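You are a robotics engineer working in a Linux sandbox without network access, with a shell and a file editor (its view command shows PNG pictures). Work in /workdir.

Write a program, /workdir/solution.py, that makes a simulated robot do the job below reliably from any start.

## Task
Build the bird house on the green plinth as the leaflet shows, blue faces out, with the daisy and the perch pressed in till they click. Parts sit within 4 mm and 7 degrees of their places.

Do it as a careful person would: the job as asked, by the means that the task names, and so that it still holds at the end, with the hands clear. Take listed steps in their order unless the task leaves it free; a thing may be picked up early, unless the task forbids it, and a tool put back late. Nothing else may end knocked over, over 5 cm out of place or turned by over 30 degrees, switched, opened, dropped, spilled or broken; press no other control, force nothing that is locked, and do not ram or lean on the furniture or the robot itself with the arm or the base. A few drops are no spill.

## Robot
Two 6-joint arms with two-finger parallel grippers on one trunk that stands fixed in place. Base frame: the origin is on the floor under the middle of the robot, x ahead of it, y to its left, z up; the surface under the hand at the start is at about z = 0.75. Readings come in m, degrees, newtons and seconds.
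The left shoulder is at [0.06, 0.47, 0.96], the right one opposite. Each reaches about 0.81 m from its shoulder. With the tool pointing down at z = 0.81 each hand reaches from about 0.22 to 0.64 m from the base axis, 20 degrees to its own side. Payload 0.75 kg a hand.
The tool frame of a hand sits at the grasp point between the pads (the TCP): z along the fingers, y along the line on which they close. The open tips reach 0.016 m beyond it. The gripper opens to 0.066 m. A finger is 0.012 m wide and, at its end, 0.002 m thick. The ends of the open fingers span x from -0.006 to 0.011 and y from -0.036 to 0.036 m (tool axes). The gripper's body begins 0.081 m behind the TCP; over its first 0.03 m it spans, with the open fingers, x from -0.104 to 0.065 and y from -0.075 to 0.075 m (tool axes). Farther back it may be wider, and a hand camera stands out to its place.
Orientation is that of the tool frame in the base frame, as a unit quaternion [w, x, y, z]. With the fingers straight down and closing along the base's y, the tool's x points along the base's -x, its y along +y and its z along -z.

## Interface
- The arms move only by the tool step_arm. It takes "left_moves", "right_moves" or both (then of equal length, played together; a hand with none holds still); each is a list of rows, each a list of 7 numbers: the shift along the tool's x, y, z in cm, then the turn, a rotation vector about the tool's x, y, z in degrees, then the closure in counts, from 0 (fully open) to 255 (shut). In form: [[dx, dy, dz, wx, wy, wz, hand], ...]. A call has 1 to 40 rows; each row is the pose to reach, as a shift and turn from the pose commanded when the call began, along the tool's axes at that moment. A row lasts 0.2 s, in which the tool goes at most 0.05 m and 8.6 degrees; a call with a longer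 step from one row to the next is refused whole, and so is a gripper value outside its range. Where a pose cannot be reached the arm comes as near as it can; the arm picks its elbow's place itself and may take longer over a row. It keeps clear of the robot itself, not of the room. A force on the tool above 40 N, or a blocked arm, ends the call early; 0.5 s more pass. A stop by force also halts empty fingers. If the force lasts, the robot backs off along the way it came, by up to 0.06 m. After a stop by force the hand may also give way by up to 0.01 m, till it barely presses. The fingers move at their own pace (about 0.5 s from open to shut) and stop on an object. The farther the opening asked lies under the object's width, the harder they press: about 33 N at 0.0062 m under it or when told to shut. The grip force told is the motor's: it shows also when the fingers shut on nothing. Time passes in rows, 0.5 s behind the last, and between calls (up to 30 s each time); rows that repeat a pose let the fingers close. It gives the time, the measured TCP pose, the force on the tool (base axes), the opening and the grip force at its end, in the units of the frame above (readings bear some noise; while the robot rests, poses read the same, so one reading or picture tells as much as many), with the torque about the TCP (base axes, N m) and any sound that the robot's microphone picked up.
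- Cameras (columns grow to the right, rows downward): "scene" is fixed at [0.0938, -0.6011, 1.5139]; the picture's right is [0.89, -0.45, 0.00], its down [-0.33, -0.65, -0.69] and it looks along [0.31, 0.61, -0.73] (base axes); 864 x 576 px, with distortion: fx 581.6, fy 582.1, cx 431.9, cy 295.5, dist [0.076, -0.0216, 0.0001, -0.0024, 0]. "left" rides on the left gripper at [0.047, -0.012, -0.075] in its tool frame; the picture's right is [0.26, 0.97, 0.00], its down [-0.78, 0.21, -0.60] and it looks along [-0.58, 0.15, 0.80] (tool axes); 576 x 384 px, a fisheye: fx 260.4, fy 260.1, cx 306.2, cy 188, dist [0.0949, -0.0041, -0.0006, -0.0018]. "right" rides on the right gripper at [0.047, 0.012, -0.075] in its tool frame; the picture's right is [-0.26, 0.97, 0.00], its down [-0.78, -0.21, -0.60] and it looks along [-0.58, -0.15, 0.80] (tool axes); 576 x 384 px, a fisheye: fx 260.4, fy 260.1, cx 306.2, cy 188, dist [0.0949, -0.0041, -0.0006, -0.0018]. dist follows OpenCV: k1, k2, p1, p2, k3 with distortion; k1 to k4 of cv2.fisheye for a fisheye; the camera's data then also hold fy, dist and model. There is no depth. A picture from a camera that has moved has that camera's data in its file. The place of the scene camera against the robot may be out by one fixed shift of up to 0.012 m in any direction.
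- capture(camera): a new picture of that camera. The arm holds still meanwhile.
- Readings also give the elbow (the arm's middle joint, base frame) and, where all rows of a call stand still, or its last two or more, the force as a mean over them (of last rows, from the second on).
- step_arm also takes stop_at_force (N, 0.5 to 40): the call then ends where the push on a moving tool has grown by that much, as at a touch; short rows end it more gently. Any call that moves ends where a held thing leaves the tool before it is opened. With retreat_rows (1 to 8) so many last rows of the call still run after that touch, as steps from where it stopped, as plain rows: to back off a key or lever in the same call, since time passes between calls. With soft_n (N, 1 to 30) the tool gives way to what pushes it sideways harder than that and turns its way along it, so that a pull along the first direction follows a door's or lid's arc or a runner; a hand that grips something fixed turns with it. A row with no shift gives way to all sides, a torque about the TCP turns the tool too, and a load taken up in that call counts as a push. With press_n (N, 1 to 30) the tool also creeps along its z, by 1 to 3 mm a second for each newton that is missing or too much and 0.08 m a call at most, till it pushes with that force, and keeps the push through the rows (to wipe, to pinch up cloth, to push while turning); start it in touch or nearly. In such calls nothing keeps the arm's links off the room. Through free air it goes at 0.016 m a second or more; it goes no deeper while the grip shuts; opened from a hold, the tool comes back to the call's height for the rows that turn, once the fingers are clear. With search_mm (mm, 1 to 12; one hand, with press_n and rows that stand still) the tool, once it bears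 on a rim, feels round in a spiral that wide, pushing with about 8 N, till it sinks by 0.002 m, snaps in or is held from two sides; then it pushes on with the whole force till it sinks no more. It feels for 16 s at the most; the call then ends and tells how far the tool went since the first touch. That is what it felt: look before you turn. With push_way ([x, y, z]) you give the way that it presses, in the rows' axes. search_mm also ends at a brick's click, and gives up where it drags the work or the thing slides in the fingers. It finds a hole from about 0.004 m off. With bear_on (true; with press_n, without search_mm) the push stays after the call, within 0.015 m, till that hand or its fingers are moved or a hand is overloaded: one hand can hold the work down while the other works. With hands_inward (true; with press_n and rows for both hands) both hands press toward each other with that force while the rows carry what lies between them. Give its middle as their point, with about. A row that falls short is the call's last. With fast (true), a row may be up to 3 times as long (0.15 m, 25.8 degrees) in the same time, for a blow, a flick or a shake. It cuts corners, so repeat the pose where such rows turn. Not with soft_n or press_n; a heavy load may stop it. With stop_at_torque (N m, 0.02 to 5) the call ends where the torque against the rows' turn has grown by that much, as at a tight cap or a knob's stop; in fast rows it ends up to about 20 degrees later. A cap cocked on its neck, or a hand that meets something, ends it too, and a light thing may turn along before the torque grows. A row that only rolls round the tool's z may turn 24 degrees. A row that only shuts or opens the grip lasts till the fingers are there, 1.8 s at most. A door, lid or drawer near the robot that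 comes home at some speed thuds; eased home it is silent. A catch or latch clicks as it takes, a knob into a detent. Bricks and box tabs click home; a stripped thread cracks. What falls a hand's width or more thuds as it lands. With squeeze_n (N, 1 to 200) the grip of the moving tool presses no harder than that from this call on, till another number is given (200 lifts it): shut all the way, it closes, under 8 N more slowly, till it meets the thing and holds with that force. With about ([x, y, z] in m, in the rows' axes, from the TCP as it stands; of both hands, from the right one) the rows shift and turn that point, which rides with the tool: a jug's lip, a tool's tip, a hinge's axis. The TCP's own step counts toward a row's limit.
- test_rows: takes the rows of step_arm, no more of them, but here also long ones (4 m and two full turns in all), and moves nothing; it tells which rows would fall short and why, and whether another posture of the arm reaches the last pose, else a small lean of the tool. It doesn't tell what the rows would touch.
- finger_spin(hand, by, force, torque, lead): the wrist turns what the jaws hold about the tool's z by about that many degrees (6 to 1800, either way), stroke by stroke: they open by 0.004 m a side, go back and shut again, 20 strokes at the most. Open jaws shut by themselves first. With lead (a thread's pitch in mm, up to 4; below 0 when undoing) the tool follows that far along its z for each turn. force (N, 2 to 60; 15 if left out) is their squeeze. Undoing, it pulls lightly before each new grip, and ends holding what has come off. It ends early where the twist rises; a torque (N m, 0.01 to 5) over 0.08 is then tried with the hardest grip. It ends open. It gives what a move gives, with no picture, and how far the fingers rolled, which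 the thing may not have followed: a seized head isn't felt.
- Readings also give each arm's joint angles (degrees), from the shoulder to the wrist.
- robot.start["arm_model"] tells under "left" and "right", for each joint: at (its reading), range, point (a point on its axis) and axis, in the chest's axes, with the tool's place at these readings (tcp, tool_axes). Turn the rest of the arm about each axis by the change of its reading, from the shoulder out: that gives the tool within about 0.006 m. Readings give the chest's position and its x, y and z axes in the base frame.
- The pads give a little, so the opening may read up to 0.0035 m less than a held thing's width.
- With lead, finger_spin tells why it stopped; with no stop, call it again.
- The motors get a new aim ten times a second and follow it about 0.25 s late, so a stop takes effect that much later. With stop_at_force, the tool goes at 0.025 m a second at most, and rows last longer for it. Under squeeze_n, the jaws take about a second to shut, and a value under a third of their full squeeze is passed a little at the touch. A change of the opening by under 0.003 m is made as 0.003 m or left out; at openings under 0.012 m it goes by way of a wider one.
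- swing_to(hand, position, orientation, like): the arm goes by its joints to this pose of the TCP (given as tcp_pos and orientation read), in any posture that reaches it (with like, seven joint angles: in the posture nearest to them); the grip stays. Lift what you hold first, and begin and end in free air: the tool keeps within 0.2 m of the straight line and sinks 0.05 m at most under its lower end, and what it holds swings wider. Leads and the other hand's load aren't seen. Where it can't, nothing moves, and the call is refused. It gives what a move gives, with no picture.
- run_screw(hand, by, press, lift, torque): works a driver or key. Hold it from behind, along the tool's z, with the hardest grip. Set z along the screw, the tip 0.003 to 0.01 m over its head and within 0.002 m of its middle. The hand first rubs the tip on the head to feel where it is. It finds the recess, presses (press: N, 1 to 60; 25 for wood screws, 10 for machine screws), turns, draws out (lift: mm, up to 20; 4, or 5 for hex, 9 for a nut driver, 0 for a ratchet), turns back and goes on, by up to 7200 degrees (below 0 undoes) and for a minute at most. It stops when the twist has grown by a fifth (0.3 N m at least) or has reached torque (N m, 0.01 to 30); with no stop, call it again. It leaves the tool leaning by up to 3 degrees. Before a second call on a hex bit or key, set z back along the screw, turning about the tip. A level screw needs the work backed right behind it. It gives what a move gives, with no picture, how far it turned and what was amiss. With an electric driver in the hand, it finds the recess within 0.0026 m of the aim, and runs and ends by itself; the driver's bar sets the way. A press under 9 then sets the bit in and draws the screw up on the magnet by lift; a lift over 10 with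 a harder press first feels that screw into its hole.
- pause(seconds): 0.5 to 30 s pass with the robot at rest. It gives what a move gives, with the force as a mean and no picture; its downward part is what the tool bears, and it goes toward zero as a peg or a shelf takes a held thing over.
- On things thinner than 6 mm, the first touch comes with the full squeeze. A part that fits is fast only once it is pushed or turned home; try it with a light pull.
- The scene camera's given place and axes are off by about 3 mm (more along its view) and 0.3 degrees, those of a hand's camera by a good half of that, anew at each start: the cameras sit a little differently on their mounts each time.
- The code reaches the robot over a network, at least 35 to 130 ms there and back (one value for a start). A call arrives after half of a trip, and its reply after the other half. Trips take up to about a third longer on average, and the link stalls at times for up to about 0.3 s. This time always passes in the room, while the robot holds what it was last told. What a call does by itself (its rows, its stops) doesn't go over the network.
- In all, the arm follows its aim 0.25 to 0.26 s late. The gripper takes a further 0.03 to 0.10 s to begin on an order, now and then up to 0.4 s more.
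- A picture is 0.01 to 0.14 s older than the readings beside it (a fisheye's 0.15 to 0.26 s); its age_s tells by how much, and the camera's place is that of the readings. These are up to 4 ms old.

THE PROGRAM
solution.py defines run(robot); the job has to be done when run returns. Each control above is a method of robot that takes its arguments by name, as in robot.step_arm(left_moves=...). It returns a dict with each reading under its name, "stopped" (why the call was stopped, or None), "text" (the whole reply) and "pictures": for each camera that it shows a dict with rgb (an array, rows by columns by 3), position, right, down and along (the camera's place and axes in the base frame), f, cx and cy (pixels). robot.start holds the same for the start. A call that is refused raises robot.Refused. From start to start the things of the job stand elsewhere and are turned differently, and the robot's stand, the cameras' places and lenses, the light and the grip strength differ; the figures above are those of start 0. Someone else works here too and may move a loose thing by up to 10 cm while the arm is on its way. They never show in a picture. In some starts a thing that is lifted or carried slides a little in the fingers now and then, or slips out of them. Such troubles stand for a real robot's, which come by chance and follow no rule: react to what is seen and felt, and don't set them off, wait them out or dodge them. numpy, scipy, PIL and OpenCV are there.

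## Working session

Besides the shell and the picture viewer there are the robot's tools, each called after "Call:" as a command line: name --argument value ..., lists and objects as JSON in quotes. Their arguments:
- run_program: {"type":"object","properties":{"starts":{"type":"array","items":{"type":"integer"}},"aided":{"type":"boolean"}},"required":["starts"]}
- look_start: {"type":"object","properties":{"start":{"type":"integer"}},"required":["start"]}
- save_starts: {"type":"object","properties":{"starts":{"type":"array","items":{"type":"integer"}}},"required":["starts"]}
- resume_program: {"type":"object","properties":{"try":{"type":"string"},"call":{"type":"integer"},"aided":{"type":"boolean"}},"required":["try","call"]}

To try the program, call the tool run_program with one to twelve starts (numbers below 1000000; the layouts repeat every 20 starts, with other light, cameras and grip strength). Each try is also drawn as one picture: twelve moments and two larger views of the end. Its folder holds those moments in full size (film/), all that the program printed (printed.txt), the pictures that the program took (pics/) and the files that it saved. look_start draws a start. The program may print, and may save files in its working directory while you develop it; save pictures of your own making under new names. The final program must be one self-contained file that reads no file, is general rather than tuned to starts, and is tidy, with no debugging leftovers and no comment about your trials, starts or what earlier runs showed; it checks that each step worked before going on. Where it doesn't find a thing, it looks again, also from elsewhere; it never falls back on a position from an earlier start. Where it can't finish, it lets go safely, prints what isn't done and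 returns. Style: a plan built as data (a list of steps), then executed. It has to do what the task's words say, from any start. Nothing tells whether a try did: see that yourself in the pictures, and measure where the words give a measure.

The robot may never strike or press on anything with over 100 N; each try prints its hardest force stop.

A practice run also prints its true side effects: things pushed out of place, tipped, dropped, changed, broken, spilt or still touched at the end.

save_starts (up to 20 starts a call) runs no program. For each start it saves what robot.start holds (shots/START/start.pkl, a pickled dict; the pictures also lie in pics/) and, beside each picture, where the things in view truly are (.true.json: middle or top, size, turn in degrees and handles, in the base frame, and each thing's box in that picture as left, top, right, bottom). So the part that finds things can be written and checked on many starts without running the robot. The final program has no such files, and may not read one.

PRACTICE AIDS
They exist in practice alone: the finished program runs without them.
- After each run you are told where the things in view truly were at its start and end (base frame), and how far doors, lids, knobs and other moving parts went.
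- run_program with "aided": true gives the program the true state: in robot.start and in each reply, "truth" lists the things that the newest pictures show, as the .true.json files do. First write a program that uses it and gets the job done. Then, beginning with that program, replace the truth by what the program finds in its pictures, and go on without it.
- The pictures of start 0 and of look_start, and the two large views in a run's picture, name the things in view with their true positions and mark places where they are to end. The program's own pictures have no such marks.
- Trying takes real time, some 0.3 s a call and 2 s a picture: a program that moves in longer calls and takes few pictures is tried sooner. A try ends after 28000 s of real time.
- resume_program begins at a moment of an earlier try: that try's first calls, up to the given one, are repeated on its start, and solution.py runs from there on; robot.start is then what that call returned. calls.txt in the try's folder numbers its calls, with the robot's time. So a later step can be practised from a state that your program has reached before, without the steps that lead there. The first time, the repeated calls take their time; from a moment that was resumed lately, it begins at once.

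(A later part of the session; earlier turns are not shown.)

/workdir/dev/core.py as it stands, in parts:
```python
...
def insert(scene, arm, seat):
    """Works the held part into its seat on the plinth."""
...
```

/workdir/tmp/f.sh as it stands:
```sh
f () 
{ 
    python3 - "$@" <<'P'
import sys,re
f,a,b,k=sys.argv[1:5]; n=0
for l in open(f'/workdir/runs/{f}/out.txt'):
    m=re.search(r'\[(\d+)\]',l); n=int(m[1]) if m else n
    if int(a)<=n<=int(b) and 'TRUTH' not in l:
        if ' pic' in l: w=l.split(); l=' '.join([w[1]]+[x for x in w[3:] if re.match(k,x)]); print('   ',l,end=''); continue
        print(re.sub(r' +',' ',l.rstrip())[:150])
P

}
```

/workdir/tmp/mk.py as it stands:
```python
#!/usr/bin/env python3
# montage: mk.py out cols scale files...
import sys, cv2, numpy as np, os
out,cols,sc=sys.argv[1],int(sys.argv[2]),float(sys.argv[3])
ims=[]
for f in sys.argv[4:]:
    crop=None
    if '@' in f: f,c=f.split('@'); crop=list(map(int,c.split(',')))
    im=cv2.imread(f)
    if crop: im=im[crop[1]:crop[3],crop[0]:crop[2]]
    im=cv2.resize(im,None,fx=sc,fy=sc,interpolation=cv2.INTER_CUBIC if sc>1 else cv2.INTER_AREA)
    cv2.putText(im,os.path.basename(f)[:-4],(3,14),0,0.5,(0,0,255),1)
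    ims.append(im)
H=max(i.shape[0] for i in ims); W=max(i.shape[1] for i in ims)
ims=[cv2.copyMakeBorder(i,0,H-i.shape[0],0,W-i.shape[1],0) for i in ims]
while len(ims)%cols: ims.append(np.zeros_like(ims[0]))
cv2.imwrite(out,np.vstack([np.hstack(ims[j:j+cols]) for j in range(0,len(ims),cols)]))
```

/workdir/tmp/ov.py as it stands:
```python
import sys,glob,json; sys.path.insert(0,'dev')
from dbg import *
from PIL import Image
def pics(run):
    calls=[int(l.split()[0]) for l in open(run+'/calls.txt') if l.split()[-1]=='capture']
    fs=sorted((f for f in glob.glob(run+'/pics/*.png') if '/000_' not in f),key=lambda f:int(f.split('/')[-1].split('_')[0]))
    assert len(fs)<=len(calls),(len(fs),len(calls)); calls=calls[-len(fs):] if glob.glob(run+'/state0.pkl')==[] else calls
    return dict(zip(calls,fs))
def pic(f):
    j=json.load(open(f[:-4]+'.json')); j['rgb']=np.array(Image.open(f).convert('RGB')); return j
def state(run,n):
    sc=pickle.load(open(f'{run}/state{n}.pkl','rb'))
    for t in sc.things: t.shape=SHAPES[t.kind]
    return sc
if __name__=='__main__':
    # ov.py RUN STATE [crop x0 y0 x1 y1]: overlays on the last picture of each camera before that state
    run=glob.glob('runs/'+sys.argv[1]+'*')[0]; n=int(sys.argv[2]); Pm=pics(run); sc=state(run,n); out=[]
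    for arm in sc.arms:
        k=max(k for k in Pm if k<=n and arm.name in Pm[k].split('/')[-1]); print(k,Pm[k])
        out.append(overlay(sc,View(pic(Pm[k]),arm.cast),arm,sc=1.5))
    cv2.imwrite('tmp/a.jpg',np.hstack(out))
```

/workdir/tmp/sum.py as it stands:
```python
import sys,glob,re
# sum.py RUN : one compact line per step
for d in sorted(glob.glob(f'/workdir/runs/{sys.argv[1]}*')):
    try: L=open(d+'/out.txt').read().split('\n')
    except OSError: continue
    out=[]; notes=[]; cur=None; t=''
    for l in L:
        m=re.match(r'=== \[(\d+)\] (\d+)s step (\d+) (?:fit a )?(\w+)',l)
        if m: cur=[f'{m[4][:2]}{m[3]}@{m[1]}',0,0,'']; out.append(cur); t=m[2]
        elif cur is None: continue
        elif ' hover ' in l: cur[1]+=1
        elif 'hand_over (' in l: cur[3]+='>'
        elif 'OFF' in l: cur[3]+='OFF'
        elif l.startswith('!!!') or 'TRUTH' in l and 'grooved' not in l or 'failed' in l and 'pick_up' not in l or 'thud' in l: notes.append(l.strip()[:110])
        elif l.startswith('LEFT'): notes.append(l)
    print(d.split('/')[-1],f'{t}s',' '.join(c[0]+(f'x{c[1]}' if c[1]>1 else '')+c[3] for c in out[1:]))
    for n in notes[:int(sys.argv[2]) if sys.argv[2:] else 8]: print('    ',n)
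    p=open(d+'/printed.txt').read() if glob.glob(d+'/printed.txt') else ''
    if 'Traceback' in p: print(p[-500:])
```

Call:
run_program --starts '[26,28,30,31,32,33]' --aided true

```text
start 26: the program ran to its end; ended at 1574 s after 850 calls; force stops 0; side effects: none; picture: runs/042_start26/film.png
truly, at the start (base frame, m): bird house plinth middle [0.489, -0.01, 0.763], turned -87.0 degrees; grooved post middle [0.419, 0.231, 0.82], turned -95.0 degrees; grooved post middle [0.498, 0.223, 0.82], turned -5.0 degrees; grooved post middle [0.412, 0.166, 0.82], turned -95.0 degrees; grooved post middle [0.492, 0.159, 0.82], turned 175.0 degrees; side wall middle [0.398, 0.354, 0.81], turned -95.0 degrees; side wall middle [0.445, 0.349, 0.81], turned -95.0 degrees; drilled gable middle [0.497, 0.344, 0.841], turned -95.0 degrees; plain gable middle [0.542, 0.34, 0.841], turned -95.0 degrees; picket fence middle [0.468, -0.433, 0.792], turned -94.0 degrees; picket fence middle [0.52, -0.436, 0.792], turned -94.0 degrees; pitched roof middle [0.492, -0.274, 0.809], turned -94.0 degrees; daisy ring middle [0.398, -0.381, 0.767], turned -94.0 degrees; perch peg middle [0.36, -0.298, 0.763], turned -147.0 degrees; parts board middle [0.462, 0.267, 0.765], turned -95.0 degrees; parts board middle [0.469, -0.333, 0.761], turned -94.0 degrees
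truly, at the end (base frame, m): bird house plinth middle [0.399, -0.014, 0.763], turned -12.0 degrees; grooved post middle [0.363, 0.06, 0.813], turned -101.0 degrees; grooved post middle [0.343, -0.038, 0.813], turned -12.0 degrees; grooved post middle [0.461, 0.04, 0.813], turned 169.0 degrees; grooved post middle [0.441, -0.058, 0.813], turned 79.0 degrees; drilled gable middle [0.393, -0.048, 0.854], turned -12.0 degrees; plain gable middle [0.412, 0.05, 0.854], turned 168.0 degrees; picket fence middle [0.33, -0.072, 0.785], turned 168.0 degrees; picket fence middle [0.44, -0.094, 0.785], turned -12.0 degrees; pitched roof middle [0.402, 0.001, 0.909], turned -11.0 degrees; daisy ring middle [0.391, -0.055, 0.847], turned -12.0 degrees; perch peg middle [0.387, -0.07, 0.802], turned -16.0 degrees; gel swatch tile middle [0.44, -0.55, 0.751], turned -90.0 degrees; art brush middle [0.34, -0.64, 0.755], turned -90.0 degrees; parts board middle [0.469, -0.333, 0.761], turned -94.0 degrees; gel swatch tile middle [0.44, -0.64, 0.751], turned -90.0 degrees
truly, parts that move: thirty second key slides from 0 (shut) to 2 (open) mm: -0 at the start, -0 to -0 on the way, -0 at the end; sixty second key slides from 0 (shut) to 2 (open) mm: -0 at the start, -0 to -0 on the way, -0 at the end
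left []

start 28: the program ran to its end; ended at 2055 s after 1101 calls; force stops 0; side effects: none; picture: runs/042_start28/film.png
truly, at the start (base frame, m): bird house plinth middle [0.377, 0.002, 0.763], turned -93.0 degrees; grooved post middle [0.291, 0.27, 0.82], turned -94.0 degrees; grooved post middle [0.37, 0.264, 0.82], turned -4.0 degrees; grooved post middle [0.286, 0.205, 0.82], turned -94.0 degrees; grooved post middle [0.366, 0.199, 0.82], turned 176.0 degrees; side wall middle [0.267, 0.392, 0.81], turned -94.0 degrees; side wall middle [0.315, 0.388, 0.81], turned -94.0 degrees; drilled gable middle [0.367, 0.385, 0.841], turned -94.0 degrees; plain gable middle [0.412, 0.381, 0.841], turned -94.0 degrees; picket fence middle [0.364, -0.372, 0.792], turned -86.0 degrees; picket fence middle [0.417, -0.368, 0.792], turned -86.0 degrees; pitched roof middle [0.369, -0.211, 0.809], turned -86.0 degrees; daisy ring middle [0.288, -0.328, 0.767], turned -86.0 degrees; perch peg middle [0.294, -0.396, 0.79], turned -86.0 degrees; parts board middle [0.353, -0.272, 0.761], turned -86.0 degrees; parts board middle [0.333, 0.307, 0.765], turned -94.0 degrees
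truly, at the end (base frame, m): bird house plinth middle [0.363, 0.089, 0.763], turned -2.0 degrees; grooved post middle [0.411, 0.052, 0.813], turned 87.0 degrees; grooved post middle [0.415, 0.152, 0.813], turned 179.0 degrees; grooved post middle [0.311, 0.056, 0.813], turned -2.0 degrees; grooved post middle [0.314, 0.156, 0.813], turned -92.0 degrees; side wall middle [0.313, 0.107, 0.823], turned -91.0 degrees; drilled gable middle [0.361, 0.054, 0.854], turned -1.0 degrees; plain gable middle [0.364, 0.154, 0.854], turned 177.0 degrees; picket fence middle [0.416, 0.017, 0.785], turned 178.0 degrees; picket fence middle [0.305, 0.02, 0.785], turned -2.0 degrees; pitched roof middle [0.362, 0.104, 0.909], turned 178.0 degrees; daisy ring middle [0.361, 0.047, 0.847], turned -1.0 degrees; perch peg middle [0.36, 0.031, 0.801], turned -4.0 degrees; gel swatch tile middle [0.34, -0.5, 0.751], turned -90.0 degrees; thirty second key middle [0.507, -0.559, 0.849], slid to -0.0 (shut 0.0, open 0.002); sixty second key middle [0.507, -0.589, 0.849], slid to -0.0 (shut 0.0, open 0.002)
truly, parts that move: thirty second key slides from 0 (shut) to 2 (open) mm: -0 at the start, -0 to -0 on the way, -0 at the end; sixty second key slides from 0 (shut) to 2 (open) mm: -0 at the start, -0 to -0 on the way, -0 at the end
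fit a perch to the drilled gable: the perch does not click in
left []

start 30: the program ran to its end; ended at 1651 s after 916 calls; force stops 0; side effects: none; picture: runs/042_start30/film.png
truly, at the start (base frame, m): bird house plinth middle [0.404, 0.037, 0.763], turned -85.0 degrees; grooved post middle [0.364, 0.295, 0.82], turned -84.0 degrees; grooved post middle [0.443, 0.304, 0.82], turned 6.0 degrees; grooved post middle [0.371, 0.231, 0.82], turned -84.0 degrees; grooved post middle [0.45, 0.24, 0.82], turned -174.0 degrees; side wall middle [0.318, 0.411, 0.81], turned -84.0 degrees; side wall middle [0.366, 0.416, 0.81], turned -84.0 degrees; drilled gable middle [0.418, 0.422, 0.841], turned -84.0 degrees; plain gable middle [0.463, 0.427, 0.841], turned -84.0 degrees; picket fence middle [0.42, -0.335, 0.792], turned -90.0 degrees; picket fence middle [0.473, -0.335, 0.792], turned -90.0 degrees; pitched roof middle [0.435, -0.175, 0.809], turned -90.0 degrees; daisy ring middle [0.319, -0.392, 0.765], turned 78.0 degrees; perch peg middle [0.386, -0.413, 0.758], turned -97.0 degrees; parts board middle [0.415, -0.235, 0.761], turned -90.0 degrees; leaflet middle [0.65, -0.19, 0.883], turned -90.0 degrees
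truly, at the end (base frame, m): bird house plinth middle [0.372, 0.075, 0.763], turned -16.0 degrees; grooved post middle [0.41, 0.027, 0.813], turned 73.0 degrees; grooved post middle [0.439, 0.123, 0.814], turned 163.0 degrees; grooved post middle [0.314, 0.056, 0.813], turned -16.0 degrees; grooved post middle [0.343, 0.152, 0.814], turned -106.0 degrees; side wall middle [0.329, 0.105, 0.823], turned -106.0 degrees; drilled gable middle [0.362, 0.041, 0.854], turned -17.0 degrees; plain gable middle [0.39, 0.138, 0.854], turned 164.0 degrees; picket fence middle [0.298, 0.023, 0.785], turned -17.0 degrees; picket fence middle [0.406, -0.009, 0.785], turned -16.0 degrees; pitched roof middle [0.376, 0.09, 0.909], turned -16.0 degrees; art brush middle [0.29, -0.54, 0.755], turned -90.0 degrees; gel swatch tile middle [0.39, -0.45, 0.751], turned -90.0 degrees; gel swatch tile middle [0.39, -0.54, 0.751], turned -90.0 degrees; parts board middle [0.399, 0.342, 0.765], turned -84.0 degrees; thirty second key middle [0.557, -0.509, 0.849], slid to -0.0 (shut 0.0, open 0.002)
truly, parts that move: thirty second key slides from 0 (shut) to 2 (open) mm: -0 at the start, -0 to -0 on the way, -0 at the end; sixty second key slides from 0 (shut) to 2 (open) mm: -0 at the start, -0 to -0 on the way, -0 at the end
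left []

start 31: the program ran to its end; ended at 1519 s after 811 calls; force stops 0; side effects: none; picture: runs/042_start31/film.png
truly, at the start (base frame, m): bird house plinth middle [0.393, -0.009, 0.763], turned -12.0 degrees; grooved post middle [0.354, 0.25, 0.82], turned -95.0 degrees; grooved post middle [0.434, 0.243, 0.82], turned -5.0 degrees; grooved post middle [0.349, 0.185, 0.82], turned -95.0 degrees; grooved post middle [0.429, 0.178, 0.82], turned 175.0 degrees; side wall middle [0.332, 0.372, 0.81], turned -95.0 degrees; side wall middle [0.38, 0.368, 0.81], turned -95.0 degrees; drilled gable middle [0.432, 0.364, 0.841], turned -95.0 degrees; plain gable middle [0.477, 0.36, 0.841], turned -95.0 degrees; picket fence middle [0.42, -0.385, 0.792], turned -90.0 degrees; picket fence middle [0.473, -0.385, 0.792], turned -90.0 degrees; pitched roof middle [0.435, -0.225, 0.809], turned -90.0 degrees; daisy ring middle [0.347, -0.337, 0.767], turned -90.0 degrees; perch peg middle [0.307, -0.267, 0.764], turned -147.0 degrees; parts board middle [0.415, -0.285, 0.761], turned -90.0 degrees; parts board middle [0.398, 0.286, 0.765], turned -95.0 degrees
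truly, at the end (base frame, m): bird house plinth middle [0.362, 0.011, 0.763], turned -14.0 degrees; grooved post middle [0.427, 0.062, 0.813], turned 165.0 degrees; grooved post middle [0.402, -0.035, 0.813], turned 76.0 degrees; grooved post middle [0.33, 0.087, 0.813], turned -104.0 degrees; grooved post middle [0.305, -0.01, 0.813], turned -13.0 degrees; side wall middle [0.318, 0.039, 0.823], turned -104.0 degrees; drilled gable middle [0.353, -0.023, 0.854], turned -15.0 degrees; plain gable middle [0.378, 0.075, 0.854], turned 165.0 degrees; picket fence middle [0.291, -0.043, 0.785], turned -14.0 degrees; picket fence middle [0.399, -0.071, 0.785], turned 166.0 degrees; pitched roof middle [0.366, 0.027, 0.908], turned -14.0 degrees; daisy ring middle [0.351, -0.029, 0.847], turned 165.0 degrees; perch peg middle [0.347, -0.045, 0.802], turned 165.0 degrees; gel swatch tile middle [0.39, -0.5, 0.751], turned -90.0 degrees; art brush middle [0.29, -0.59, 0.755], turned -90.0 degrees; gel swatch tile middle [0.39, -0.59, 0.751], turned -90.0 degrees
truly, parts that move: thirty second key slides from 0 (shut) to 2 (open) mm: -0 at the start, -0 to -0 on the way, -0 at the end; sixty second key slides from 0 (shut) to 2 (open) mm: -0 at the start, -0 to -0 on the way, -0 at the end
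left []

start 32: the program ran to its end; ended at 1500 s after 841 calls; force stops 0; side effects: none; picture: runs/042_start32/film.png
truly, at the start (base frame, m): bird house plinth middle [0.437, 0.018, 0.763], turned -92.0 degrees; grooved post middle [0.349, 0.255, 0.82], turned -86.0 degrees; grooved post middle [0.429, 0.26, 0.82], turned 4.0 degrees; grooved post middle [0.354, 0.19, 0.82], turned -86.0 degrees; grooved post middle [0.433, 0.196, 0.82], turned -176.0 degrees; side wall middle [0.308, 0.372, 0.81], turned -86.0 degrees; side wall middle [0.356, 0.375, 0.81], turned -86.0 degrees; drilled gable middle [0.408, 0.379, 0.841], turned -86.0 degrees; plain gable middle [0.453, 0.382, 0.841], turned -86.0 degrees; picket fence middle [0.396, -0.371, 0.792], turned -96.0 degrees; picket fence middle [0.449, -0.377, 0.792], turned -96.0 degrees; pitched roof middle [0.429, -0.214, 0.809], turned -96.0 degrees; daisy ring middle [0.329, -0.315, 0.767], turned -96.0 degrees; perch peg middle [0.359, -0.401, 0.767], turned -39.0 degrees; parts board middle [0.402, -0.271, 0.761], turned -96.0 degrees; parts board middle [0.386, 0.297, 0.765], turned -86.0 degrees
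truly, at the end (base frame, m): bird house plinth middle [0.386, 0.025, 0.763], turned -12.0 degrees; grooved post middle [0.448, 0.079, 0.813], turned 168.0 degrees; grooved post middle [0.33, 0.001, 0.813], turned -11.0 degrees; grooved post middle [0.35, 0.099, 0.813], turned -101.0 degrees; grooved post middle [0.427, -0.019, 0.813], turned 78.0 degrees; drilled gable middle [0.378, -0.009, 0.854], turned -12.0 degrees; plain gable middle [0.398, 0.09, 0.854], turned 168.0 degrees; picket fence middle [0.317, -0.033, 0.785], turned -12.0 degrees; picket fence middle [0.426, -0.056, 0.785], turned 168.0 degrees; pitched roof middle [0.388, 0.04, 0.909], turned -12.0 degrees; daisy ring middle [0.377, -0.016, 0.847], turned 168.0 degrees; perch peg middle [0.373, -0.031, 0.801], turned -12.0 degrees; gel swatch tile middle [0.39, -0.5, 0.751], turned -90.0 degrees; art brush middle [0.29, -0.59, 0.755], turned -90.0 degrees; gel swatch tile middle [0.39, -0.59, 0.751], turned -90.0 degrees; thirty second key middle [0.557, -0.559, 0.849], slid to -0.0 (shut 0.0, open 0.002)
truly, parts that move: thirty second key slides from 0 (shut) to 2 (open) mm: -0 at the start, -0 to -0 on the way, -0 at the end; sixty second key slides from 0 (shut) to 2 (open) mm: -0 at the start, -0 to -0 on the way, -0 at the end
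left []

start 33: the program ran to its end; ended at 1945 s after 1090 calls; force stops 0; side effects: house front is still touched; house perch is still touched; picture: runs/042_start33/film.png
truly, at the start (base frame, m): bird house plinth middle [0.329, 0.1, 0.763], turned 174.0 degrees; grooved post middle [0.321, 0.373, 0.82], turned -84.0 degrees; grooved post middle [0.401, 0.382, 0.82], turned 6.0 degrees; grooved post middle [0.328, 0.308, 0.82], turned -84.0 degrees; grooved post middle [0.408, 0.317, 0.82], turned -174.0 degrees; side wall middle [0.276, 0.489, 0.81], turned -84.0 degrees; side wall middle [0.323, 0.494, 0.81], turned -84.0 degrees; drilled gable middle [0.375, 0.5, 0.841], turned -84.0 degrees; plain gable middle [0.42, 0.505, 0.841], turned -84.0 degrees; picket fence middle [0.361, -0.277, 0.792], turned -86.0 degrees; picket fence middle [0.414, -0.273, 0.792], turned -86.0 degrees; pitched roof middle [0.366, -0.116, 0.809], turned -86.0 degrees; daisy ring middle [0.305, -0.251, 0.767], turned -121.0 degrees; perch peg middle [0.374, -0.22, 0.767], turned 10.0 degrees; parts board middle [0.35, -0.177, 0.761], turned -86.0 degrees; leaflet middle [0.584, -0.134, 0.883], turned -88.0 degrees
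truly, at the end (base frame, m): bird house plinth middle [0.364, 0.164, 0.763], turned -8.0 degrees; grooved post middle [0.409, 0.124, 0.814], turned 82.0 degrees; grooved post middle [0.422, 0.222, 0.813], turned 173.0 degrees; grooved post middle [0.31, 0.137, 0.814], turned -8.0 degrees; grooved post middle [0.323, 0.235, 0.813], turned -98.0 degrees; side wall middle [0.316, 0.187, 0.823], turned -97.0 degrees; side wall middle [0.416, 0.173, 0.823], turned 83.0 degrees; drilled gable middle [0.36, 0.132, 0.854], turned -8.0 degrees; plain gable middle [0.372, 0.229, 0.854], turned 172.0 degrees; picket fence middle [0.362, -0.278, 0.792], turned -86.0 degrees; picket fence middle [0.414, -0.275, 0.792], turned -86.0 degrees; pitched roof middle [0.366, -0.117, 0.809], turned -86.0 degrees; daisy ring middle [0.306, -0.252, 0.767], turned -121.0 degrees; perch peg middle [0.331, 0.102, 0.807], turned 144.0 degrees; parts board middle [0.35, -0.179, 0.761], turned -86.0 degrees; parts board middle [0.357, 0.419, 0.765], turned -84.0 degrees
truly, parts that move: thirty second key slides from 0 (shut) to 2 (open) mm: -0 at the start, -0 to -0 on the way, -0 at the end; sixty second key slides from 0 (shut) to 2 (open) mm: -0 at the start, -0 to -0 on the way, -0 at the end
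fit a drilled gable to the plinth: the drilled gable is not where it was
fit a perch to the drilled gable: the perch does not click in
fit a perch to the drilled gable: the perch is not where it was
fit a perch to the drilled gable: the perch is not where it was
fit a perch to the drilled gable: the perch is not where it was
```

```bash
cd /workdir; python3 tmp/sum.py 042 6 | cut -c1-260; sort -k2 -n tmp/mem.txt | tail -2; . tmp/f.sh; grep -n "step 10\|!!!" runs/042_start33/out.txt runs/042_start28/out.txt | cut -c1-150
```

```text
042_start26 1636s tu1@127 po2@172 po3@214 po4@255 po5@299 wa6@345 wa7@392 pl8@438 dr9@485 pe10@539 da11@609 fe12@677 fe13@726 ro14@778x2
     [100] TRUTH pitched roof [ 464. -262.  809.] -93.0 0
     LEFT []
042_start28 2369s tu1@93 po2@133 po3@179 po4@221 po5@266 wa6@310 wa7@361 pl8@410 dr9@458 pe10@514x10 pe10@690x7 da11@851 fe12@919x2 fe13@985 ro14@1037x2
     !!! [690] 1569s the perch does not click in
     LEFT []
042_start30 1889s tu1@85 po2@121 po3@163 po4@207 po5@253 wa6@298 wa7@343 pl8@392 dr9@439 pe10@488x10 da11@689 fe12@755 fe13@814 ro14@867
     LEFT []
042_start31 1649s tu1@86 po2@113 po3@152 po4@194 po5@237 wa6@277 wa7@322 pl8@369 dr9@415 pe10@466>> da11@569 fe12@637x2 fe13@699 po5@755 ro14@766
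     LEFT []
042_start32 1669s tu1@88 po2@129 po3@173 po4@214 po5@259 wa6@300 wa7@348 pl8@396 dr9@445x3 pe10@550 da11@622 fe12@692 fe13@743 ro14@793
     [503] TRUTH bird house plinth [367.  15. 797.] -18.0 6
     [503] TRUTH side wall [324.  53. 856.] -109.0 93
     [504] TRUTH bird house plinth [367.  13. 837.] -19.0 6
     [504] TRUTH side wall [324.  50. 895.] -110.0 93
     [504] TRUTH side wall [423.  17. 896.] 72.0 92
     [505] TRUTH bird house plinth [365.  12. 846.] -18.0 4
042_start33 2171s tu1@87 po2@138 po3@182 po4@228 po5@274 wa6@318 wa7@370 pl8@421 dr9@472OFF dr9@526 dr9@551 pe10@617x10 pe10@824x4 pe10@895x4 pe10@972x4 pe10@1090
     !!! [542] 1067s the drilled gable is not where it was
     !!! [824] 1665s the perch does not click in
     !!! [887] 1785s the perch is not where it was
     !!! [960] 1915s the perch is not where it was
     !!! [1077] 2137s the perch is not where it was
07:34:40 3113 3.45
07:35:00 3167 2.69
runs/042_start33/out.txt:254:!!! [542] 1067s the drilled gable is not where it was
runs/042_start33/out.txt:288:=== [617] 1198s step 10 fit a perch to the drilled gable cpu 145
runs/042_start33/out.txt:371:!!! [824] 1665s the perch does not click in
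runs/042_start33/out.txt:373:=== [824] 1665s step 10 fit a perch to the drilled gable cpu 181
runs/042_start33/out.txt:403:!!! [887] 1785s the perch is not where it was
runs/042_start33/out.txt:410:=== [895] 1804s step 10 fit a perch to the drilled gable cpu 201
runs/042_start33/out.txt:440:!!! [960] 1915s the perch is not where it was
runs/042_start33/out.txt:449:=== [972] 1944s step 10 fit a perch to the drilled gable cpu 223
runs/042_start33/out.txt:494:!!! [1077] 2137s the perch is not where it was
runs/042_start33/out.txt:503:=== [1090] 2171s step 10 fit a perch to the drilled gable cpu 252
runs/042_start28/out.txt:256:=== [514] 1087s step 10 fit a perch to the drilled gable cpu 133
runs/042_start28/out.txt:328:!!! [690] 1569s the perch does not click in
runs/042_start28/out.txt:330:=== [690] 1569s step 10 fit a perch to the drilled gable cpu 161
```

View /workdir/runs/042_start33/film.png

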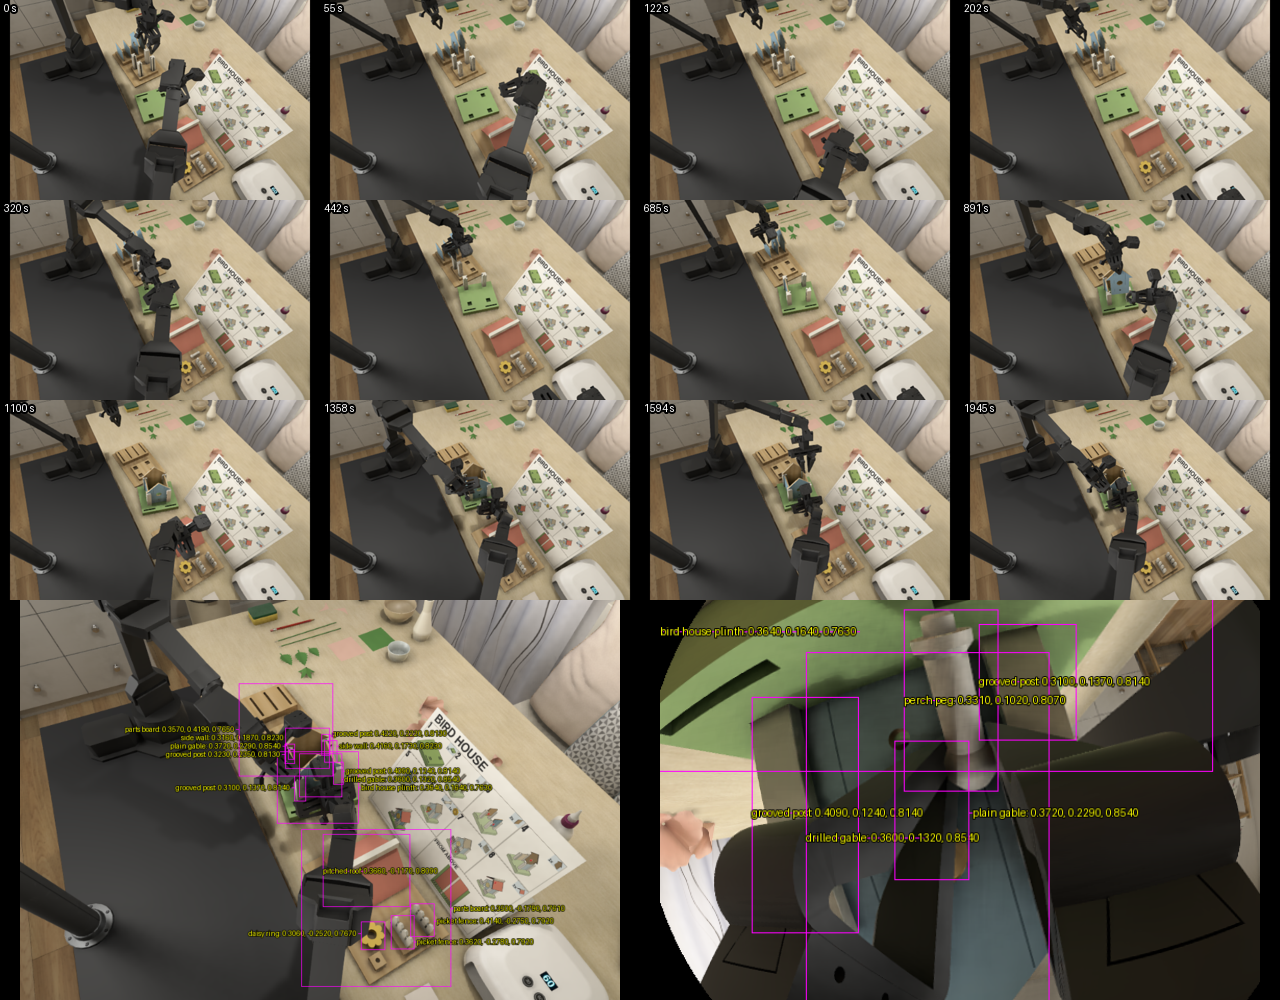

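```bash
cd /workdir && . tmp/f.sh; f 042_start33 617 830 'perch|drille'
```

```text
    l drille:57/0.96    r drille:152/0.92[617] seen [0.2 0.7 -93.8][-0.1 -0.1 -0.3] slip [0.4 0.5 1.2][-0.1 -0.1 -0.3] plinth [-0.1 -0.2 -0.1]
 final 1.4mm 0.3deg
=== [617] 1198s step 10 fit a perch to the drilled gable cpu 145
 [617] 1199s way_from_table (1s) 11.4 right 45deg@[ 0. 4. 45.]w16 > None
    r perch:97/0.81    r perch:106/0.81    r perch:80/0.66    1228s [636] 1228s way_from_hand (0s) 1.4 right 43deg@[ 2. 3. 44.]w16 > None
    l drille:36/0.95 perch:58/0.83    r drille:96/0.81 perch:77/0.64[642] seen slip [-0.6 -0.3 0.8][-0.1 0.2 -0.2] plinth [-0.1 0.9 0.1] [0.04 0.48 1.57]mm [-0.04 -0.09 -0.19]deg
    l drille:117/0.88    r drille:103/0.87 perch:77/0.63[647] seen slip [ 0.1 -0. -0.1][0.1 0. 0.1] plinth [ 0.1 -0.1 0.1] [0.22 0.65 1.89]mm [-0.3 -0.01 -0.17]deg
[649] hover [-0.37 1.37] [1. -3.3 4.7][-12.2 -3.5 -0.1]
[656] enter [0.2 4.4 -6.3][0.3 -0.1 -0.3]
    l drille:139/0.88    r drille:117/0.82 perch:65/0.84[659] seen [-0. 0.3 1.1][-4. -0.1 0.3] slip [ 1. -0.8 -0.7][ 0.1 5.1 -0.1] plinth [0.3 6.1 0.2] [0.25 0.66 1.43]mm [-1.13 0.53 -0.14]deg
[661] hover [-0.82 1.15] [1.9 -1.4 4.1][-10. -7.3 -0.1]
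[668] enter [-2.8 2.6 -7.2][0.2 -0. -0.3]
    l drille:164/0.82    r drille:124/0.64 perch:71/0.71[671] seen [-1.6 3.6 1.3][0.3 0. -1.3] slip [ 0.1 -0.1 -0. ][-0.1 0. -0.1] plinth [-0.7 8.1 -0.2] [-0.08 0.94 1.15]mm [-1.22 -0.5 0.25]deg
[677] hover [0.14 1.41] [-0.7 -2.2 3.4][-12.6 1.2 -0.1]
[684] enter [4.8 5.8 -5.4][0.7 -0.4 0.1]
    l drille:172/0.88    r drille:129/0.66 perch:67/0.71[687] seen [1.7 4.3 -0.9][-0.3 0. 1.8] slip [ 0.1 -0.2 0.1][-0.1 0.9 -0.1] plinth [1.9 4.5 0.3] [0.24 0.89 1.08]mm [-1.37 1.06 -0.34]deg
    l drille:96/0.88 perch:49/0.70    r drille:129/0.73 perch:64/0.89[692] seen [1.7 0.3 -0.6][-4.1 -0.3 2.1] slip [-0.2 -0. 0.3][0.2 4.5 0.1] plinth [-0.3 0.2 0. ] [0.6 0.99 1.89]mm [-2.01 1.4 -0.13]deg
[696] hover [-0.4 1.36] [1.1 -2.2 3.1][-12.2 -3.4 0.1]
[703] enter [4.9 5.4 -5.9][0.4 -0.4 -0.2]
    l drille:87/0.84 perch:47/0.27!0.7    r drille:128/0.76 perch:65/0.83[706] seen [1.1 4.7 -1.4][1. -2.1 -1.1] slip [ 0.1 -0.1 -0.4][-0. 0.1 -0. ] plinth [3. 4. 2.2] [0.65 0.96 1.38]mm [-2.32 0.48 -0.2 ]deg
[708] hover [-0.82 1.15] [1.8 -2.3 4.7][-10.3 -7.3 0. ]
[715] enter [-5.1 2.9 -7.3][0.1 0.5 -0.5]
    l drille:63/0.80 perch:44/0.36!0.3    r drille:134/0.80 perch:75/0.87[718] seen [-5.2 1.5 -3.2][-3.9 -6.5 -0.9] slip [ 0.6 0.4 -1.8][3.6 2.5 2.3] plinth [3.3 3.6 2.1] [-0.58 1.13 0.92]mm [-0.23 0.21 -0.12]deg
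 steady plain gable 0deg@[ 0. 0. 132.]w6
    l drille:130/0.73    l drille:123/0.88[730] F 6 [-4.3 5.2 -5.2][-3.5 -5.9 -0.6] [-4. 4. 13.] [-3. 22. -1.] [ 85.7 975.1 -265. ]
[732] F 9 [-3.8 9.7 -8.3][-2.9 -5.9 -0.5] [-3. 4. 12.] [-7. 18. -4.] [ 85.5 975.1 -264. ]
[734] F 12 [-24.9 11.6 -20.5][-2.6 -4.1 -0.7] [-2. 2. 9.] [-3. 21. -2.] [ 85.7 974.6 -261.7]
[736] F 15 [-28.3 17.7 -27.5][-1.7 -3.6 -0.3] [0. 2. 8.] [-4. 22. -3.] [ 85.3 974.6 -259.9]
[738] F 5 [-27.9 18.2 -29.2][-1.7 -3.7 -0.1] [-3. 2. 13.] [-6. 20. -3.] [ 85.4 974.4 -261.2]
    l drille:74/0.77 perch:36/0.25!0.2    r drille:162/0.77 perch:64/0.72[746] seen [-26.9 19. -30.4][-2.2 -3.8 -0.5] slip [-0.1 0. -0.1][-0. 0. -0.] plinth [0.3 5.3 0.1] [-0.88 0.61 1.21]mm [-0.28 0.02 -0.35]deg
[752] hover [0.12 1.41] [3.4 1.1 4.5][-12.2 0.8 -0.3]
[759] enter [2.7 9.9 -6.7][0.8 -0. -0.2]
    l drille:81/0.88 perch:56/0.39!0.3    r drille:146/0.70 perch:76/0.68[762] seen [3.3 16. -5.3][4.1 -1.3 -0.2] slip [-2. -0.2 -2.6][ 0.7 -3.4 0.3] plinth [0.3 0.2 0. ] [-0.97 0.55 1.04]mm [-0.05 -0.02 -0.09]deg
    l drille:131/0.96 perch:44/0.02!0.2    r drille:148/0.73 perch:78/0.72[766] seen [3.4 16.6 -5. ][4.3 -1.7 -0.1] slip [ 0.1 0. -0.2][ 0.1 -0. 0.1] plinth [0.2 0.1 0.1] [-1.02 0.61 1.02]mm [-0.05 0.06 0.15]deg
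[769] hover [-0.37 1.37] [-0.3 -2.3 3.7][-12.1 -3. 0. ]
[776] enter [-3.1 11.6 -9.4][1.1 0.5 0.1]
    l drille:130/0.92 perch:28/0.00!0.2    r drille:146/0.69 perch:60/0.74[779] seen [-2.4 13.8 -8.1][2.1 0.4 0.1] slip [-0. -0. -1.9][-0. -1. -0.] plinth [-0.1 -0.2 -0.1] [-1.02 0.59 1. ]mm [-0.04 0.07 0.25]deg
[782] hover [-0.81 1.16] [2.4 -2.2 3.4][-10.2 -7.5 0.1]
[789] enter [-7.9 9. -10.9][0.9 0.5 -0.2]
    l drille:125/0.90 perch:25/0.00!0.2    r drille:141/0.77 perch:57/0.70[792] seen [-7.7 9.7 -10.5][0.7 0.5 -0. ] slip [-0.3 -0. -0.6][0. 0.2 0. ] plinth [-0.2 -0. 0. ] [-1.01 0.65 1.01]mm [-0.07 0.18 0.23]deg
[796] hover [0.12 1.41] [-0.3 -3.1 4.9][-12.7 1.1 -0.2]
[803] enter [4.3 9.8 -6.7][0.8 -0.5 -0.3]
    l drille:133/0.88 perch:31/0.12!0.2    r drille:136/0.74 perch:57/0.64[806] seen [4.3 10.1 -6.5][0.6 -0.5 -0.1] slip [-0.2 -0. -0.4][0. 0.1 0. ] plinth [ 0.1 0.3 -0.1] [-1.07 0.74 1.14]mm [-0.05 0.28 0.35]deg
    l drille:142/0.93    r drille:136/0.76 perch:60/0.63[810] seen [4.3 11.6 -6.6][1.1 -0.3 -0.3] slip [-0. -0. -0.1][ 0. -0.6 0. ] plinth [-0.1 0.2 -0.1] [-0.99 0.82 1.1 ]mm [0.16 0.07 0.05]deg
[814] hover [-0.37 1.37] [1.5 -2.7 4.2][-12.4 -3.4 -0.3]
[821] enter [-1.6 8.1 -8.7][0.3 0.1 -0.3]
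    l drille:139/0.91    r drille:136/0.80 perch:58/0.63[824] seen [-1.6 9. -9.3][0.4 -0.1 -0.3] slip [ 0. 0. -0.2][0. 0.1 0. ] plinth [-0.2 -0.1 -0. ] [-1.02 0.78 0.98]mm [0.21 0.14 0.06]deg
!!! [824] 1665s the perch does not click in
 [824] 1665s recover
=== [824] 1665s step 10 fit a perch to the drilled gable cpu 181
 [824] 1665s way_from_hand (0s) 6.1 right 34deg@[-0. -3. 38.]w16 > None
    l drille:84/0.90 perch:26/0.36!0.5    r drille:139/0.75 perch:57/0.62[828] seen [-1.5 10.1 -9.6][0.8 0.2 -0.1] slip [ 0. -0. -0.1][0. 0.1 0. ] plinth [ 0.1 -0.6 0.1] [-1.08 0.68 1.02]mm [-0.29 0.21 -0.07]deg
```

```bash
cd /workdir && . tmp/f.sh; f 042_start30 488 690 'xxx' | sed 's/    l    r//'; f 042_start32 445 550 'drille|plinth'
```

```text
[488] seen [-0.9 -0.4 -94.1][-0. -0.1 -0. ] slip [-0.8 -0.4 0.8][-0. -0.1 -0. ] plinth [ 0. 0.1 -0. ]
 final 1.4mm 0.1deg
=== [488] 1023s step 10 fit a perch to the drilled gable cpu 128
 [488] 1024s way_from_table (1s) 4.6 right 70deg@[-1. 5. 28.]w11 > None
    r    r    r    1050s [507] 1050s way_from_hand (0s) 1.2 right 70deg@[-2. 6. 27.]w11 > None
[513] seen slip [ 0.2 0.1 -0.4][0. 0.2 0.1] plinth [-0.1 0.2 0. ] [-0.88 -0.43 0.92]mm [ 0.25 -0.06 0.05]deg
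[517] seen slip [ 0.2 0. -0.4][0. 0.3 0.1] plinth [ 0. -0.1 0. ] [-0.96 -0.45 0.77]mm [ 0.01 -0.21 -0.34]deg
[519] hover [-1.41 0.01] [2.1 -0.5 4. ][0. -12.4 0. ]
[526] enter [-6.3 -1.9 -6.8][0. 0.7 -0.2]
[529] seen [0.4 -2.3 -0.6][-0.2 2.5 -1.8] slip [0.6 0. 0.3][-0. -0.1 0. ] plinth [-3.8 5.3 -1.8] [-1.06 -0.41 3.81]mm [-0.59 -1.75 -0.32]deg
[531] hover [-0.75 -1.2 ] [2.1 2.8 3.8][10.9 -6.7 -0.1]
[538] enter [-8.6 -9.3 -4.9][-1.3 1.2 -0.3]
[541] seen [-9.5 -7.9 -0.9][-0.2 3. 1.7] slip [ 0.3 0.1 -0.1][0. 0.3 0.1] plinth [-0.6 3.3 -0.7] [-0.89 -1.49 1.57]mm [-2.8 0.2 -0.97]deg
[543] hover [-1.41 -0. ] [2.2 0.7 3.6][0.2 -12.8 0. ]
[550] enter [-13.1 -4.9 -7.5][-0.4 1.3 -0.2]
[553] seen [-10.8 -4.2 -1.2][-0.7 2.3 -0.5] slip [-0.1 -0. 0.3][ 0. -0.4 0. ] plinth [-1.8 6. -1. ] [-0.8 -1.58 1.68]mm [-2.74 -0.18 -1.13]deg
[557] seen [-11. -4. -1.2][-0.8 2.3 -0.7] slip [ 0. -0. 0.2][0. 0. 0.] plinth [ 0.1 0.1 -0. ] [-0.66 -1.69 1.77]mm [-2.63 -0.34 -1.13]deg
[559] hover [-0.72 -1.22] [0.6 1.9 3.4][11.1 -6.3 -0.1]
[566] enter [-9.9 -9.6 -4.9][-1.1 0.9 -0.2]
[569] seen [-9.5 -9.4 -1.6][-0.9 1.5 -0.2] slip [ 0. -0. 0.1][ 0. -0.3 0. ] plinth [-0.4 3.2 -0.3] [-0.56 -1.73 1.78]mm [-2.88 -0.32 -1.36]deg
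[571] hover [-1.41 0.01] [2.9 0.4 3.8][-0. -12.8 0.1]
[578] enter [-9.4 -5.2 -3.8][-0.9 1.2 -0.2]
[581] seen [-11.2 -6.3 -1.7][-0.1 0.3 -0.4] slip [ 0.1 -0. 0.1][ 0. -0.2 0. ] plinth [1.6 1.8 1.2] [-0.55 -1.81 1.83]mm [-2.96 -0.43 -1.48]deg
[584] hover [-0.72 -1.22] [0.8 1.7 3.3][10.8 -6.4 -0. ]
[591] enter [-8.7 -8.7 -2.9][-1. 0.7 -0.2]
[594] seen [-9.4 -9.5 -1.9][-1. 0.4 -0.2] slip [ 0. -0. 0.2][ 0. -0.1 0. ] plinth [0.8 0.9 0.4] [-0.49 -1.86 1.84]mm [-2.89 -0.39 -1.68]deg
[599] seen [-9.3 -9.1 -2. ][-0.9 0.3 0.1] slip [ 0. -0. -0.1][ 0. -0.1 0.1] plinth [-0.1 0.1 0. ] [-0.44 -1.92 2.12]mm [-2.7 -0.11 -1.62]deg
[602] hover [-1.41 0.01] [2.5 0.8 4.1][-0.1 -12.8 0.3]
[609] enter [-7.1 -4.7 -4.5][-0.8 0.8 0.1]
[612] seen [-8.7 -5.3 -2.1][-0. -0.1 -0.5] slip [ 0.1 -0. -0. ][ 0. -0.2 -0. ] plinth [1.3 2.2 1.2] [-0.5 -1.85 2.08]mm [-2.79 -0.47 -1.64]deg
[614] hover [-0.72 -1.22] [1.7 1.4 3.8][11.1 -6.5 0.1]
[621] enter [-8.7 -8.8 -2.8][-1.1 1. -0.4]
[624] seen [-9.2 -9.1 -1.9][-1.3 0.7 -0.2] slip [ 0.1 0. -0.1][ 0. -0.1 0. ] plinth [0.3 0.6 0.3] [-0.58 -1.85 1.99]mm [-2.61 -0.25 -1.77]deg
[630] hover [-1.41 0.01] [3. 0.2 2.8][0. -12.6 0. ]
[637] enter [-5.8 -2.1 -4.8][-0.6 0.4 -0. ]
[640] seen [-7.1 -2.9 -2.2][0.4 -0.8 -1. ] slip [ 0.1 0. -0. ][ 0. -0.3 0. ] plinth [1.1 2.6 1.1] [-0.41 -1.79 2.25]mm [-2.57 -1.13 -1.47]deg
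[645] seen [-7.5 -2.4 -1.6][1.8 -1.1 -0.7] slip [ 0. -0. 0.][ 0. -0.3 0. ] plinth [ 0. -0. 0.] [-0.33 -1.42 2.05]mm [-3.28 -0.76 -0.67]deg
[648] hover [-1.41 0.02] [3.2 -0.4 3.9][-0.1 -13. 0.1]
[655] enter [-1. -0.8 -3.8][0.1 0. -0.1]
[658] seen [-0.2 -2.4 -2.2][0.1 -1.4 -1. ] slip [-0.1 -0. 0.1][ 0. -0. 0.] plinth [0.1 1.9 0.7] [-0.41 -1.38 3.47]mm [-2.65 -1.45 -0.13]deg
 steady plain gable 30deg@[ 22. 0. 112.]w6
    l    l[669] F 6 [-0.5 -1.5 -1.8][0.2 -2. -1.1] [-1. -2. 11.] [-9. 18. -0.] [-155.9 940.8 -203.2]
[671] F 9 [-0.6 -1.5 -2.9][0.5 -2.3 -1.4] [-1. -1. 12.] [-8. 20. -1.] [-156.2 940.6 -202.4]
[673] F 12 [-0.8 -1.1 -4.7][0.5 -2.4 -1.4] [ 1. 0. 11.] [-10. 18. -4.] [-156.4 940.4 -201.8]
[675] F 15 [-0.7 -1.2 -5. ][0.7 -2.6 -1.4] [-1. -1. 18.] [-8. 17. -6.] [-156.8 940.1 -201.5]
[677] >>> heard: snap
[677] F 18 [-1. -1. -7.3][0.8 -2.8 -1.6] [ 1. 1. 18.] [-8. 20. -6.] [-156.9 939.9 -200.3]
[679] F 6 [-0.8 -0.9 -7.7][0.9 -2.7 -1.3] [-2. 1. 13.] [-11. 19. -2.] [-156.7 940.2 -202.4]
[689] seen [-0.4 0. -5.1][0.4 -0.8 -1.2] slip [-0.4 0. 0.1][-0.1 -0. -0.9] plinth [1.7 2.7 0.2] [-0.49 -0.27 0.98]mm [-0.13 -0.01 0.28]deg
 final 0.4mm 0.9deg
=== [689] 1532s step 11 fit a daisy to the drilled gable cpu 156
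 [689] 1533s way_from_table (0s) 4.2 right 50deg@[ 2. 4. 17.]w49 > None
    l plinth:59/0.90    r drille:24/0.95[445] seen [-0.2 0.5 -94.3][0.2 -0.1 -0. ] slip [ 0.2 -0.6 0.9][-0.2 0.1 -0. ] plinth [ 0.3 0.1 -0.2]
 final 0.7mm 0.2deg
=== [445] 934s step 9 fit a drilled gable to the plinth cpu 124
 [445] 934s way_from_table (0s) 0.9 left 30deg@[ -0. 0. 132.]w6 > None
    l drille:66/0.87 plinth:31/0.99    l drille:80/0.86 plinth:27/0.90    l drille:122/0.97    958s [458] 958s way_from_hand (0s) 0.6 left 30deg@[ -1. -0. 131.]w6 > None
    l plinth:23/0.87 drille:121/0.94    r plinth:164/0.99 drille:254/0.89[464] seen slip [ 0.3 -0. -0.4][-0.1 0.4 -0. ] plinth [-0.2 -0. -0. ]
[467] hover [1 1] [-0.9 -2.2 3.9][-12. 3. -0.1]
[474] enter [2.4 5.7 -14. ][0.1 0. 0.6]
    l plinth:26/1.00 drille:120/0.97    r plinth:165/0.98 drille:210/0.91[477] seen [2.1 4. -13.5][-0.4 -0.1 0.3] slip [ 0.1 -0. -0.1][ 0.6 -0.1 -0.1] plinth [0. 0.2 0. ]
[492] push_home [-0.5 -0. -86.5][0. -0.2 -0.4]
    l plinth:77/0.89 drille:100/0.97    r plinth:157/0.95 drille:171/0.92[495] seen [2.7 0.5 -84.7][0.2 -1.6 -0.4] slip [-0.5 0.1 -0.1][-0.1 -1.5 0.2] plinth [ 0. 0.1 -0.1]
[499] push_home [1.2 0.1 -88.4][0.2 -0.7 -0.7]
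    l plinth:81/0.89 drille:101/0.92    r plinth:154/0.96 drille:170/0.91[502] seen [2.7 1.2 -88.8][0.6 -1.5 -0.7] slip [ 0.3 -0. -0.3][-0.5 -0.9 0.1] plinth [-0.1 -0.2 0.1]
[508] >>> heard: thud
[509] hover [-1 -1] [3. 4.9 10.8][12.3 -3.6 0.2]
[516] enter [-4.7 -5.4 0.8][-0.4 -0.2 -0.6]
    l plinth:48/0.87 drille:123/0.95    r plinth:190/0.84 drille:255/0.91[519] seen [-26.4 -0.4 2.1][-0.3 0.8 -9.3] slip [ 0.2 -0.1 0.1][0. 0.8 0. ] plinth [13.2 5. 8.6]
    l plinth:48/0.87 drille:121/0.92    r plinth:180/0.98 drille:164/0.88[523] seen [-26.4 -0.9 1.5][-0.5 0.4 -9. ] slip [0.4 0.1 0.4][ 0. -0.3 -0.3] plinth [ 0.2 -0. -0.1]
[525] hover [-1 1] [1.1 -1.4 4.6][-11.9 -3.3 0. ]
[532] enter [-2.2 2.5 -21.9][0.5 0.2 0.1]
    l plinth:43/0.85 drille:121/0.94    r plinth:177/0.98 drille:153/0.91[535] seen [-2.2 2.4 -20.8][0.3 0.4 0. ] slip [-0.7 0. -0.3][ 0.2 0.2 -0.2] plinth [ 0. -0.1 0. ]
[541] push_home [-0.4 0.2 -94.2][0.1 -0.2 -0. ]
    l plinth:81/0.89 drille:108/0.97    r plinth:172/1.00 drille:168/0.91[544] seen [-1.2 0.5 -93.6][0.3 0. 0. ] slip [-0.3 0. -0.1][-0.2 0.3 0.1] plinth [ 0.1 0.1 -0.1]
    l plinth:69/0.90 drille:70/0.99    r plinth:174/1.00 drille:182/0.88[550] seen [-0.8 0.6 -94. ][-0.1 -0.2 -0.1] slip [-0.7 0.5 1. ][-0.1 -0.2 -0.1] plinth [ 0.1 0.1 -0. ]
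 final 1.7mm 0.2deg
=== [550] 1164s step 10 fit a perch to the drilled gable cpu 138
 [550] 1165s way_from_table (1s) 3.6 right 75deg@[ 1. 5. 42.]w16 > None
```

```bash
cd /workdir
python3 - <<'E'
import sys; sys.path.insert(0,'tmp')
from ov import *
Pm=pics('runs/042_start30'); import subprocess
fs=[Pm[k] for k in (528,540,657,529,541,658)]
print(fs); subprocess.run(['python3','tmp/mk.py','tmp/a.jpg','3','0.9',*fs])
E
```

```text
['runs/042_start30/pics/578_left.png', 'runs/042_start30/pics/591_left.png', 'runs/042_start30/pics/712_left.png', 'runs/042_start30/pics/579_right.png', 'runs/042_start30/pics/592_right.png', 'runs/042_start30/pics/713_right.png']
```

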